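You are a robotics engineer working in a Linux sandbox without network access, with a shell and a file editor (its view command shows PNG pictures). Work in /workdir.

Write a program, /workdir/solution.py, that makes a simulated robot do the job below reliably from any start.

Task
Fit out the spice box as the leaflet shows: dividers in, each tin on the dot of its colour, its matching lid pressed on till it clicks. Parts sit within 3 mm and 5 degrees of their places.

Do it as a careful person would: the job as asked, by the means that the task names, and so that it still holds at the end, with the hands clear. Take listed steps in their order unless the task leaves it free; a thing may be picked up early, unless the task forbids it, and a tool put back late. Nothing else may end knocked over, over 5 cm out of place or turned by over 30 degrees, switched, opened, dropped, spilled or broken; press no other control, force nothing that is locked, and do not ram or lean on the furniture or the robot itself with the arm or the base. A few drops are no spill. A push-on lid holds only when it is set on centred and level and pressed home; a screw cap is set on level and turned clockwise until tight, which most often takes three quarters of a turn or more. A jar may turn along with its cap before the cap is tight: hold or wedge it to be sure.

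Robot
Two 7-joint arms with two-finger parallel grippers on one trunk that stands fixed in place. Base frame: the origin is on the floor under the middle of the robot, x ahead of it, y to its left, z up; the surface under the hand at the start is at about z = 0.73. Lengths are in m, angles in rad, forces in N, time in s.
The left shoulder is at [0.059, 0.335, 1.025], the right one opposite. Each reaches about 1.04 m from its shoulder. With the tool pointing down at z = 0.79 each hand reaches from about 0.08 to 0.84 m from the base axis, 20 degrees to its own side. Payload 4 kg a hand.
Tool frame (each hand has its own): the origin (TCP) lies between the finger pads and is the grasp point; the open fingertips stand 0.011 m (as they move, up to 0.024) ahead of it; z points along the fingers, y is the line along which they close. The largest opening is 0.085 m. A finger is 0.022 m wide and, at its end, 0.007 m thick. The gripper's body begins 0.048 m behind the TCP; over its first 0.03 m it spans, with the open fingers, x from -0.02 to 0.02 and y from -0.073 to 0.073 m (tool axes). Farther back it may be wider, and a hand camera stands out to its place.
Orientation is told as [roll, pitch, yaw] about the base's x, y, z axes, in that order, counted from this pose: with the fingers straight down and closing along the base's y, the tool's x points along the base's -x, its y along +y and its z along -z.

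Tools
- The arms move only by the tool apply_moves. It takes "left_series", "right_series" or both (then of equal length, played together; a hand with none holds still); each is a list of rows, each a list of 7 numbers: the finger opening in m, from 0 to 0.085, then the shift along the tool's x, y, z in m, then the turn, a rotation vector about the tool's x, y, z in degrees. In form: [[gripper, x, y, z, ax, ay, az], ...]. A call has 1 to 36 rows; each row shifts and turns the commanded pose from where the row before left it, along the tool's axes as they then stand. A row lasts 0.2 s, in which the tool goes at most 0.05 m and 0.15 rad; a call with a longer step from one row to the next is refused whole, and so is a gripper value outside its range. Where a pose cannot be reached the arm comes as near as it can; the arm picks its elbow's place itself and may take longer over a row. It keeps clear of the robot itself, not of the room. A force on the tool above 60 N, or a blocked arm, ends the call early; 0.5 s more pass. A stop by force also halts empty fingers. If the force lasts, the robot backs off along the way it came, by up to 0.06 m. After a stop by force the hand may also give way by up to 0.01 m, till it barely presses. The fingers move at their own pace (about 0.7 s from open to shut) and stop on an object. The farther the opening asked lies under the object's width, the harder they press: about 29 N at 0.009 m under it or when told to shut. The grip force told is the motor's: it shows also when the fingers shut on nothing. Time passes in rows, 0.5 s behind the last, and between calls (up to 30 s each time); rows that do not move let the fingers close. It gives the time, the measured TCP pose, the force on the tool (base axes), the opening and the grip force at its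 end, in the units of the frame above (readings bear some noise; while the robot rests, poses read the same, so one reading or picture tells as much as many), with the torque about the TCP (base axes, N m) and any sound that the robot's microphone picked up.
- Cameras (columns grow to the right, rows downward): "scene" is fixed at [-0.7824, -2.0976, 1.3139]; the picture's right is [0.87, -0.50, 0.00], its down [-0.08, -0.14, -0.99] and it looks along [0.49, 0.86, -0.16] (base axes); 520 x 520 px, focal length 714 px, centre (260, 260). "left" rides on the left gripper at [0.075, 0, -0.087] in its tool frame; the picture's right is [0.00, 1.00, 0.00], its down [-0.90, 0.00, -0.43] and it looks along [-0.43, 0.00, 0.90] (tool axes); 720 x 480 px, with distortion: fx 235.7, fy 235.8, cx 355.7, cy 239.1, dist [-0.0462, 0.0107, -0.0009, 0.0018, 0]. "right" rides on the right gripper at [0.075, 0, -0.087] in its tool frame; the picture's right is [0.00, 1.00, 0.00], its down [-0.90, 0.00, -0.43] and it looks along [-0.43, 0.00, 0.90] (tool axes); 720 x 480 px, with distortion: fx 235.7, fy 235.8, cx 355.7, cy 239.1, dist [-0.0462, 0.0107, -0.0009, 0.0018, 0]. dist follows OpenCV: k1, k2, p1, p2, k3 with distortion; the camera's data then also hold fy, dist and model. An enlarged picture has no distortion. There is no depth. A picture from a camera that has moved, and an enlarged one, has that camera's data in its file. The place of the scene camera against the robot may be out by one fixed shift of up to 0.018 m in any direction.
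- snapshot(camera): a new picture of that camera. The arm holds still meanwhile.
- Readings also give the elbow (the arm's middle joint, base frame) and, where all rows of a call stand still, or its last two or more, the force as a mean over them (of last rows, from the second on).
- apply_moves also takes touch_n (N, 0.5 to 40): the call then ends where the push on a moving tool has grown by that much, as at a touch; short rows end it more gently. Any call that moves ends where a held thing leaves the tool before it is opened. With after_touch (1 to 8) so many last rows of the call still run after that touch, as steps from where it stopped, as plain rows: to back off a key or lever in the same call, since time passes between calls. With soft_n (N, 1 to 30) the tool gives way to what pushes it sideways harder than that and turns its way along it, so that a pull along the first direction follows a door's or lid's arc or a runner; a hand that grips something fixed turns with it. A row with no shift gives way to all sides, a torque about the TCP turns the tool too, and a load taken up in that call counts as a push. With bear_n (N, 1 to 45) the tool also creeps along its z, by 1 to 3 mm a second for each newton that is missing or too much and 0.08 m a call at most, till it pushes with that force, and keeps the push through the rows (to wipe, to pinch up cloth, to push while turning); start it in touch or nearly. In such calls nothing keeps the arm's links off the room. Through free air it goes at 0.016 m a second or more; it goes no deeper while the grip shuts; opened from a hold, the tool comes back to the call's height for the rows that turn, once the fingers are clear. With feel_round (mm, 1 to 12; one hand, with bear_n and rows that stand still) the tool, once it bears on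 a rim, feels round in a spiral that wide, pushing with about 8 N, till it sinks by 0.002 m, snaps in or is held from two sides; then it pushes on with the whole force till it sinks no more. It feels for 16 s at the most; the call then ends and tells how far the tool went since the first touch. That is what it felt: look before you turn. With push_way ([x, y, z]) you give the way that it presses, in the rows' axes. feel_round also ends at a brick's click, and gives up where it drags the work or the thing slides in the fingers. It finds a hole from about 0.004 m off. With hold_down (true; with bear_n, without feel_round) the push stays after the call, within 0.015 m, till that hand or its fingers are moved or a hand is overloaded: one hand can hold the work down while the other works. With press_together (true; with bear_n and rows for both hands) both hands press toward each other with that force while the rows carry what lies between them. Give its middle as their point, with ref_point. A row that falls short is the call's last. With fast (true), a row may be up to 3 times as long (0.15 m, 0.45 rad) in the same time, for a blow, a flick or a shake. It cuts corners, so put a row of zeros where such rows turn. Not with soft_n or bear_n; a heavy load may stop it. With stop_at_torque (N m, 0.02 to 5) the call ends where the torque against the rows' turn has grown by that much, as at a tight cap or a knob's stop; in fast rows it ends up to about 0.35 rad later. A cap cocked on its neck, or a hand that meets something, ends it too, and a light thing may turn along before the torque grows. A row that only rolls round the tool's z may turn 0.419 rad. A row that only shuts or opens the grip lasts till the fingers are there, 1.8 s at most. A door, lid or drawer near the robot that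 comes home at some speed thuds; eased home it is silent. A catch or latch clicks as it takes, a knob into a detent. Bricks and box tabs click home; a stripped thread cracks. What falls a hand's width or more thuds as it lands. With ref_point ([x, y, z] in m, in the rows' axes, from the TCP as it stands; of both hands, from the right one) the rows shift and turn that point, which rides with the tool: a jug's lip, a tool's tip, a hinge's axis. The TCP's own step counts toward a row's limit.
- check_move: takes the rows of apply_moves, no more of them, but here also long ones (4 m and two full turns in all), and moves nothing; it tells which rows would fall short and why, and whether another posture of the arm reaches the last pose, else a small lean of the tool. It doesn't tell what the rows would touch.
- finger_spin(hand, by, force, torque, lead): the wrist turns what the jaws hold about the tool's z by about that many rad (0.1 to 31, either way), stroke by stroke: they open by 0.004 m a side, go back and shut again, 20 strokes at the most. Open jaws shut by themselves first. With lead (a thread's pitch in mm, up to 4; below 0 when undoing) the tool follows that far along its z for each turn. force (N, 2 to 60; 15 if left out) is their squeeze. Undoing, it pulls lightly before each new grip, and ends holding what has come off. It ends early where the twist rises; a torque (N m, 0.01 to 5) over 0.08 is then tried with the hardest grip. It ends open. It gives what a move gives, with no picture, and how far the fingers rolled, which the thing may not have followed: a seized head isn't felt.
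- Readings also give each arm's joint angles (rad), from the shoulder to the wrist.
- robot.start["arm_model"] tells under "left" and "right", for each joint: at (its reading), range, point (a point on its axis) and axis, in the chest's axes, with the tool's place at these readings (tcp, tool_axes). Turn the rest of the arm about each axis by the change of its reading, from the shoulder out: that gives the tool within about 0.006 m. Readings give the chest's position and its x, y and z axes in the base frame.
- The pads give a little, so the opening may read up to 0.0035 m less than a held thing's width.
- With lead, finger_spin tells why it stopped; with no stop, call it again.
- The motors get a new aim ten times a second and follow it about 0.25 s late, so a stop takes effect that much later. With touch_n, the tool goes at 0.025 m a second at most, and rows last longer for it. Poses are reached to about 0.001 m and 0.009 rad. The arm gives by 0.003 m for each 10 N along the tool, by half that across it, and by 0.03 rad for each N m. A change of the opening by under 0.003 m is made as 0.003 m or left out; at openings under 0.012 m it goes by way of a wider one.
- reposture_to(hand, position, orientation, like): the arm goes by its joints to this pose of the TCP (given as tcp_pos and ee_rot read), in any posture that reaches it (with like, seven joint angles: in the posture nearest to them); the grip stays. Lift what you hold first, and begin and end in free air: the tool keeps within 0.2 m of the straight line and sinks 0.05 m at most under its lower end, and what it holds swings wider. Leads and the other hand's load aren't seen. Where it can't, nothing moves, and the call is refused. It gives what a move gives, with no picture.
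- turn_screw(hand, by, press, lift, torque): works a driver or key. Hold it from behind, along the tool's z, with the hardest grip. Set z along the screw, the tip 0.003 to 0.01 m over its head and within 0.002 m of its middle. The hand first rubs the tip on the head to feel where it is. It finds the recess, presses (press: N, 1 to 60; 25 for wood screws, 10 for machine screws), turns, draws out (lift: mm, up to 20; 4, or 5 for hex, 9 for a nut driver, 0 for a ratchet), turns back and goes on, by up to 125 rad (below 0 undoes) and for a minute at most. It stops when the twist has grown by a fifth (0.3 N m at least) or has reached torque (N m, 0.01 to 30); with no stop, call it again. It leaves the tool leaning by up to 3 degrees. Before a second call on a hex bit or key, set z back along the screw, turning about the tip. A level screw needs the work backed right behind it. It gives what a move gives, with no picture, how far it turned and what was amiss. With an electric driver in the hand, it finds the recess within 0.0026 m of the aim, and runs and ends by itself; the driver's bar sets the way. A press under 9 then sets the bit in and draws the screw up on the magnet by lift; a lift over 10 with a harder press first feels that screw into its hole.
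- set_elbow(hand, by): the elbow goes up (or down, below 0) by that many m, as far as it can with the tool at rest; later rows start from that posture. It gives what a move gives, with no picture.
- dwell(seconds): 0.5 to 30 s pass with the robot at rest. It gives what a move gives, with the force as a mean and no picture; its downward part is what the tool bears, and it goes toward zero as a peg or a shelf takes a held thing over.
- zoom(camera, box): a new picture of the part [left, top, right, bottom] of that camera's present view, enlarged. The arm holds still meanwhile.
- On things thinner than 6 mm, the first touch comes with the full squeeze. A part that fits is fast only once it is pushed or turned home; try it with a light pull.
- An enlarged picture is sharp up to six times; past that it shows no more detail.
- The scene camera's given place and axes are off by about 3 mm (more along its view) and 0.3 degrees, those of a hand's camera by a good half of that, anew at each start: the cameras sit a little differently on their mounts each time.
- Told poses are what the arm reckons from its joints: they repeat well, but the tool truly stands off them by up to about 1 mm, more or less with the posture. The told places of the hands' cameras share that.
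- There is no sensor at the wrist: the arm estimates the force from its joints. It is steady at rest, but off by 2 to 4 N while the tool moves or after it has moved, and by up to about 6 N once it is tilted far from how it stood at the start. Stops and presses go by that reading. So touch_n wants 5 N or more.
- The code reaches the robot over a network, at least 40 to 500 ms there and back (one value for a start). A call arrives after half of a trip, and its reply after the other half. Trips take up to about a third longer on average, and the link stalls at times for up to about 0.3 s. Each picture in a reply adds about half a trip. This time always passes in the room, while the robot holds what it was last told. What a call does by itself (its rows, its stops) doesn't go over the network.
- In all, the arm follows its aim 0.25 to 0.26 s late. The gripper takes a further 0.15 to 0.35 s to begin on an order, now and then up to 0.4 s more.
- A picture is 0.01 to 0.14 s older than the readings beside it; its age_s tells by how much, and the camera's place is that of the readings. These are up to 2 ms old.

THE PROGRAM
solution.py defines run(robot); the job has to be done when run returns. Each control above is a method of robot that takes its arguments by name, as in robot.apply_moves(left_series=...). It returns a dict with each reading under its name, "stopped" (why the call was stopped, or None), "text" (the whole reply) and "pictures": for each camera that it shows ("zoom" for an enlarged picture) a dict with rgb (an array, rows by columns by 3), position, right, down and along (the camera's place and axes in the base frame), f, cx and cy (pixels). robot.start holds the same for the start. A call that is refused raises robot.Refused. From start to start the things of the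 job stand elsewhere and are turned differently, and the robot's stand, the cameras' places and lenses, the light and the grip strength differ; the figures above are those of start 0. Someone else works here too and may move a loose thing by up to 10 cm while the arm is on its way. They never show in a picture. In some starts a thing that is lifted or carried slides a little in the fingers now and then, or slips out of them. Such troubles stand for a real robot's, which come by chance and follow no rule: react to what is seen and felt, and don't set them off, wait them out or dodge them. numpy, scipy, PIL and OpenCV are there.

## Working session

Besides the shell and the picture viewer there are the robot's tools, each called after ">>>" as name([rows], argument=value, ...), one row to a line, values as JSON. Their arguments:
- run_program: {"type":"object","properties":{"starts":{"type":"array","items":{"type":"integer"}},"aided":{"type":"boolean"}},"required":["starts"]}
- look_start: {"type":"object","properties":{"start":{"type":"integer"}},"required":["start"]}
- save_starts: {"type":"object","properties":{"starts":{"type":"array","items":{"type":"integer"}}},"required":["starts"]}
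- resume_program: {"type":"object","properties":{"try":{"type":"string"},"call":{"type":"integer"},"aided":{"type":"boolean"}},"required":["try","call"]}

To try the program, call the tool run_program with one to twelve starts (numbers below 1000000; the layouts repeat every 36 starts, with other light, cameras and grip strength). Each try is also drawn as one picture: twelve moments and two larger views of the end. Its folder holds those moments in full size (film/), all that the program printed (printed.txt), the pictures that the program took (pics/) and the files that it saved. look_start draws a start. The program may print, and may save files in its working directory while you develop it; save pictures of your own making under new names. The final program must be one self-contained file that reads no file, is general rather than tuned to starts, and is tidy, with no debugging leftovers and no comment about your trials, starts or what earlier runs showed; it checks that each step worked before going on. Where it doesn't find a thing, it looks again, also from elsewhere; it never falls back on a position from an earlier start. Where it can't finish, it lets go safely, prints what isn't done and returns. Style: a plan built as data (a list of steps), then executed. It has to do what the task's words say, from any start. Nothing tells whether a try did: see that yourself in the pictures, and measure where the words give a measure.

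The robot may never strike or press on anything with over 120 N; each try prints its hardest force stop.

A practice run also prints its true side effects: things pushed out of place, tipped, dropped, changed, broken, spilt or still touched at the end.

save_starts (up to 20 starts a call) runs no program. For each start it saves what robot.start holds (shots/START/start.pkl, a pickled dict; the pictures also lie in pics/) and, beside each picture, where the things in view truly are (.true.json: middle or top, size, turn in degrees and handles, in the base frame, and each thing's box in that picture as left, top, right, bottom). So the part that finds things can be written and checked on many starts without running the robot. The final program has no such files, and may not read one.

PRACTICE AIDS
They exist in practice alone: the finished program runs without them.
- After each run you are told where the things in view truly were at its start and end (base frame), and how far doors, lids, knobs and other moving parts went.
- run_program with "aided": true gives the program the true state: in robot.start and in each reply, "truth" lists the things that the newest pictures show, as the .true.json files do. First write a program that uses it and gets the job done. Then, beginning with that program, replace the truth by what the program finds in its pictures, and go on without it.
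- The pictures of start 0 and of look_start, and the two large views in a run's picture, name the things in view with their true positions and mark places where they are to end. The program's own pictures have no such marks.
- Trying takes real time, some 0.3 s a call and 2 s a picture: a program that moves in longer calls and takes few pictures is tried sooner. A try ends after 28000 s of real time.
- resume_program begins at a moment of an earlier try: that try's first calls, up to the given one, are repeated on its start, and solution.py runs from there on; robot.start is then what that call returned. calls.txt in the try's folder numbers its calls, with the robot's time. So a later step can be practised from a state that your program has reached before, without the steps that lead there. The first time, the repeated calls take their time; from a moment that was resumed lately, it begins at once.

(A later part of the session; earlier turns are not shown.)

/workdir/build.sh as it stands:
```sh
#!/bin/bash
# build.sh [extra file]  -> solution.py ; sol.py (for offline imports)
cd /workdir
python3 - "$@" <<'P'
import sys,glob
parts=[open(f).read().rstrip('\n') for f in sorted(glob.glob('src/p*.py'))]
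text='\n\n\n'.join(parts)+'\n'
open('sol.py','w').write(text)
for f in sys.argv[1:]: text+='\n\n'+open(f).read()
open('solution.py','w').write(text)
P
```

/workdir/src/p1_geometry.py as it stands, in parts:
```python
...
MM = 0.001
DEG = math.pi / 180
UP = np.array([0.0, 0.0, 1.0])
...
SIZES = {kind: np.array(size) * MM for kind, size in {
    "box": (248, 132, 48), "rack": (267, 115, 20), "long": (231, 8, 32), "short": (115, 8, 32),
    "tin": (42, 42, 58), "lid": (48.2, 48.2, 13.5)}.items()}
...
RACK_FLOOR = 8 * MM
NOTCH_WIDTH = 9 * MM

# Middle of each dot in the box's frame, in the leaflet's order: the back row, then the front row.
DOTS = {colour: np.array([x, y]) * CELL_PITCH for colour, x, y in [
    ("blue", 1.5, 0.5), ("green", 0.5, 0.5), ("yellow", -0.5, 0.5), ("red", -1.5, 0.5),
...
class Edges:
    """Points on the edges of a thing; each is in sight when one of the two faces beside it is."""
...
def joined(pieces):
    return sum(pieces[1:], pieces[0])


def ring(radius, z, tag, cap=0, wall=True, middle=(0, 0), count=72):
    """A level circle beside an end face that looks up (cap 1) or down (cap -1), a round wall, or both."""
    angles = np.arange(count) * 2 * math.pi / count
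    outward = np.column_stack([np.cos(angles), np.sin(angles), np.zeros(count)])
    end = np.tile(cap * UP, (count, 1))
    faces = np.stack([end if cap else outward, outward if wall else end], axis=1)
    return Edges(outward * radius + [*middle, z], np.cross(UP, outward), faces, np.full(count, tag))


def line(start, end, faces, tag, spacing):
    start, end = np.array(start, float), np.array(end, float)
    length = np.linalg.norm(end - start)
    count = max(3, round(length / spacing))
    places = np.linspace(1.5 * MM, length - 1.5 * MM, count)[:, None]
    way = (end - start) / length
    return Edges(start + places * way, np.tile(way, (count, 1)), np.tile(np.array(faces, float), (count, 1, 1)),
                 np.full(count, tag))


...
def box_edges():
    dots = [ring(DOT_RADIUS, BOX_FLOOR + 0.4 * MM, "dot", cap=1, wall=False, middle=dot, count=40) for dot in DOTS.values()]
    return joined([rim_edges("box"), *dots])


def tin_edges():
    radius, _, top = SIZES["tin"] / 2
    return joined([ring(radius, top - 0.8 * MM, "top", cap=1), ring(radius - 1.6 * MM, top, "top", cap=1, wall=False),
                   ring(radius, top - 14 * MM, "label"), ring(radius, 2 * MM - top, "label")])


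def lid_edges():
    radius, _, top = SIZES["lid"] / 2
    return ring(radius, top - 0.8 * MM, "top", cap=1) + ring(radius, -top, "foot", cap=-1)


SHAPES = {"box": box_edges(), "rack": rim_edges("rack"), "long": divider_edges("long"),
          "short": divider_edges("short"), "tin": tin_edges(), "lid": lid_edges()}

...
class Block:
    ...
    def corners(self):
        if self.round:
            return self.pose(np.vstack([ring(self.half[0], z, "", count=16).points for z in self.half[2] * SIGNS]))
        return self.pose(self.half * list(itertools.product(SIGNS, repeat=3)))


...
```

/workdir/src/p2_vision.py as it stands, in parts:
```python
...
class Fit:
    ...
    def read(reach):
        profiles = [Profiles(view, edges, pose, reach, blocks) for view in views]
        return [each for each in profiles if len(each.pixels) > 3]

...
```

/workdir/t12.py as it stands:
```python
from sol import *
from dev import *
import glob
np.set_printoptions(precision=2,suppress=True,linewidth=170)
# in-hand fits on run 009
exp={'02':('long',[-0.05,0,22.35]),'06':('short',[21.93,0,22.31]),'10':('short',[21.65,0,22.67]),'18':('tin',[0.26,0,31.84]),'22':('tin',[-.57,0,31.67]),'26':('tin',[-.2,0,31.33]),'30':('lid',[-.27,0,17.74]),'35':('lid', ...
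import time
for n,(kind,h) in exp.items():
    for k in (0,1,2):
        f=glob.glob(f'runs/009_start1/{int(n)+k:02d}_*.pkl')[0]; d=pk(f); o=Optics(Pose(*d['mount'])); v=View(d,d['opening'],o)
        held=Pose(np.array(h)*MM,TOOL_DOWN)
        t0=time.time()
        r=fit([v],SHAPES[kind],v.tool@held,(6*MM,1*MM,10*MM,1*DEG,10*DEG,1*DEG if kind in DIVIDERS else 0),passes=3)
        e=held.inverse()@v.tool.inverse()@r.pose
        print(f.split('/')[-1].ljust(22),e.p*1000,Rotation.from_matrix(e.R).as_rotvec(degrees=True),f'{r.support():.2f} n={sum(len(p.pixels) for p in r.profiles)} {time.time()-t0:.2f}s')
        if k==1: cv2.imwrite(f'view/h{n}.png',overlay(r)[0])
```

View /workdir/view/a.png

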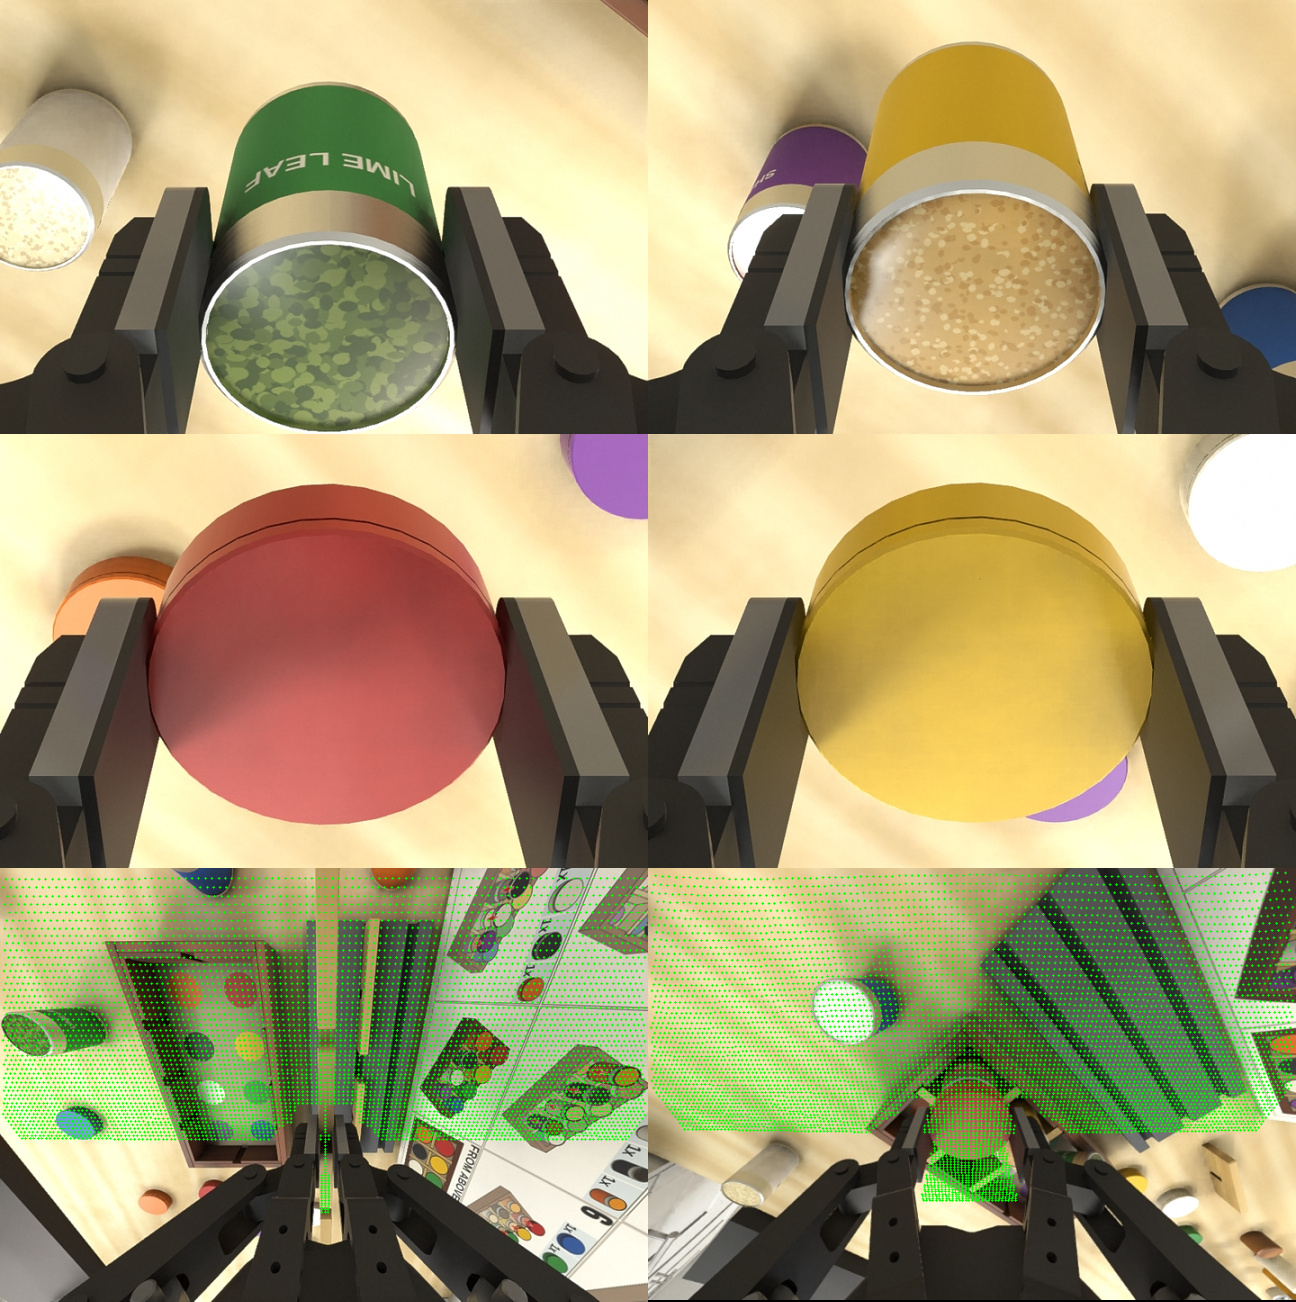

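```bash
cd /workdir; python3 - <<'EOF'
p='/workdir/src/p1_geometry.py'
s=open(p).read()
a=s.index('def ring('); b=s.index('def line(')
s=s[:a]+'''def ring(radius, z, tag="", slopes=(90, 90), middle=(0, 0), count=72):
    """A level circle between two faces that look outward, and upward by these slopes in degrees."""
    angles = np.arange(count) * 2 * math.pi / count
    outward = np.column_stack([np.cos(angles), np.sin(angles), np.zeros(count)])
    faces = np.stack([math.cos(slope * DEG) * outward + math.sin(slope * DEG) * UP for slope in slopes], axis=1)
    return Edges(outward * radius + [*middle, z], np.cross(UP, outward), faces, np.full(count, tag))


'''+s[b:]
s=s.replace('"dot", cap=1, wall=False, middle=dot','"dot", middle=dot')
a=s.index('def tin_edges('); b=s.index('SHAPES = ')
s=s[:a]+'''def tin_edges():
    radius, _, top = SIZES["tin"] / 2
    return joined([ring(radius - 1.6 * MM, top, "top"), ring(radius, top - 1.1 * MM, "top", (55, 0)),
                   ring(radius, top - 12.5 * MM, "label", (0, 0)), ring(radius, 3 * MM - top, "label", (0, 0))])


def lid_edges():
    radius, _, top = SIZES["lid"] / 2
    return joined([ring(radius, top - 0.4 * MM, "top", (90, 0)), ring(radius, top - 3.1 * MM, "seam", (0, 0)),
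                   ring(radius, -top, "foot", (0, -90))])


'''+s[b:]
s=s.replace('z, "", count=16)','z, count=16)')
s=s.replace('''NOTCH_WIDTH = 9 * MM
''','''NOTCH_WIDTH = 9 * MM
LID_ABOVE_TIN = 3.7 * MM                            # once it has clicked
LID_SNAP = 1.2 * MM                                 # how far it sinks as it clicks
''')
open(p,'w').write(s)
p='/workdir/src/p3_scene.py'
s=open(p).read()
s=s.replace(', "", count=',', count=')
open(p,'w').write(s)
EOF
./build.sh; python3 t12.py | grep -E "tin|lid"
```

```text
18_tin_shut.pkl        [6.34 0.25 2.61] [ 0.25 -7.07 -0.05] 0.72 n=188 0.04s
19_tin_held.pkl        [5.31 0.23 4.67] [ 0.12 -7.41  0.05] 0.64 n=185 0.04s
20_tin_hover.pkl       [ 3.07 -0.07  5.81] [ 0.23 -8.55 -0.03] 0.65 n=184 0.03s
22_tin_shut.pkl        [0.29 0.35 0.02] [ 0.4  -0.05 -0.  ] 0.97 n=192 0.04s
23_tin_held.pkl        [0.23 0.34 0.06] [0.33 0.01 0.  ] 0.97 n=192 0.04s
24_tin_hover.pkl       [ 0.38  0.18 -1.04] [0.31 0.71 0.  ] 0.96 n=192 0.03s
26_tin_shut.pkl        [0.38 0.16 0.3 ] [-0.41  0.31 -0.  ] 0.96 n=192 0.04s
27_tin_held.pkl        [0.38 0.21 0.27] [-0.33  0.34  0.  ] 0.97 n=192 0.04s
28_tin_hover.pkl       [ 0.76  0.11 -0.96] [-0.29  0.78 -0.  ] 0.91 n=192 0.03s
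30_lid_shut.pkl        [-0.21  0.26  0.66] [-0.3  -0.11  0.  ] 0.97 n=119 0.03s
31_lid_held.pkl        [-0.16  0.24  0.55] [-0.23 -0.33  0.  ] 0.95 n=118 0.03s
32_lid_hover.pkl       [-2.46 -0.16 -0.17] [ -0.91 -13.54   0.18] 0.75 n=96 0.02s
35_lid_shut.pkl        [0.13 0.3  0.38] [-0.25 -0.13  0.  ] 0.97 n=119 0.03s
36_lid_held.pkl        [0.22 0.29 0.17] [-0.02 -0.6  -0.  ] 0.81 n=118 0.03s
37_lid_hover.pkl       [-2.32  0.08 -0.1 ] [ -0.78 -12.65   0.15] 0.80 n=97 0.02s
```

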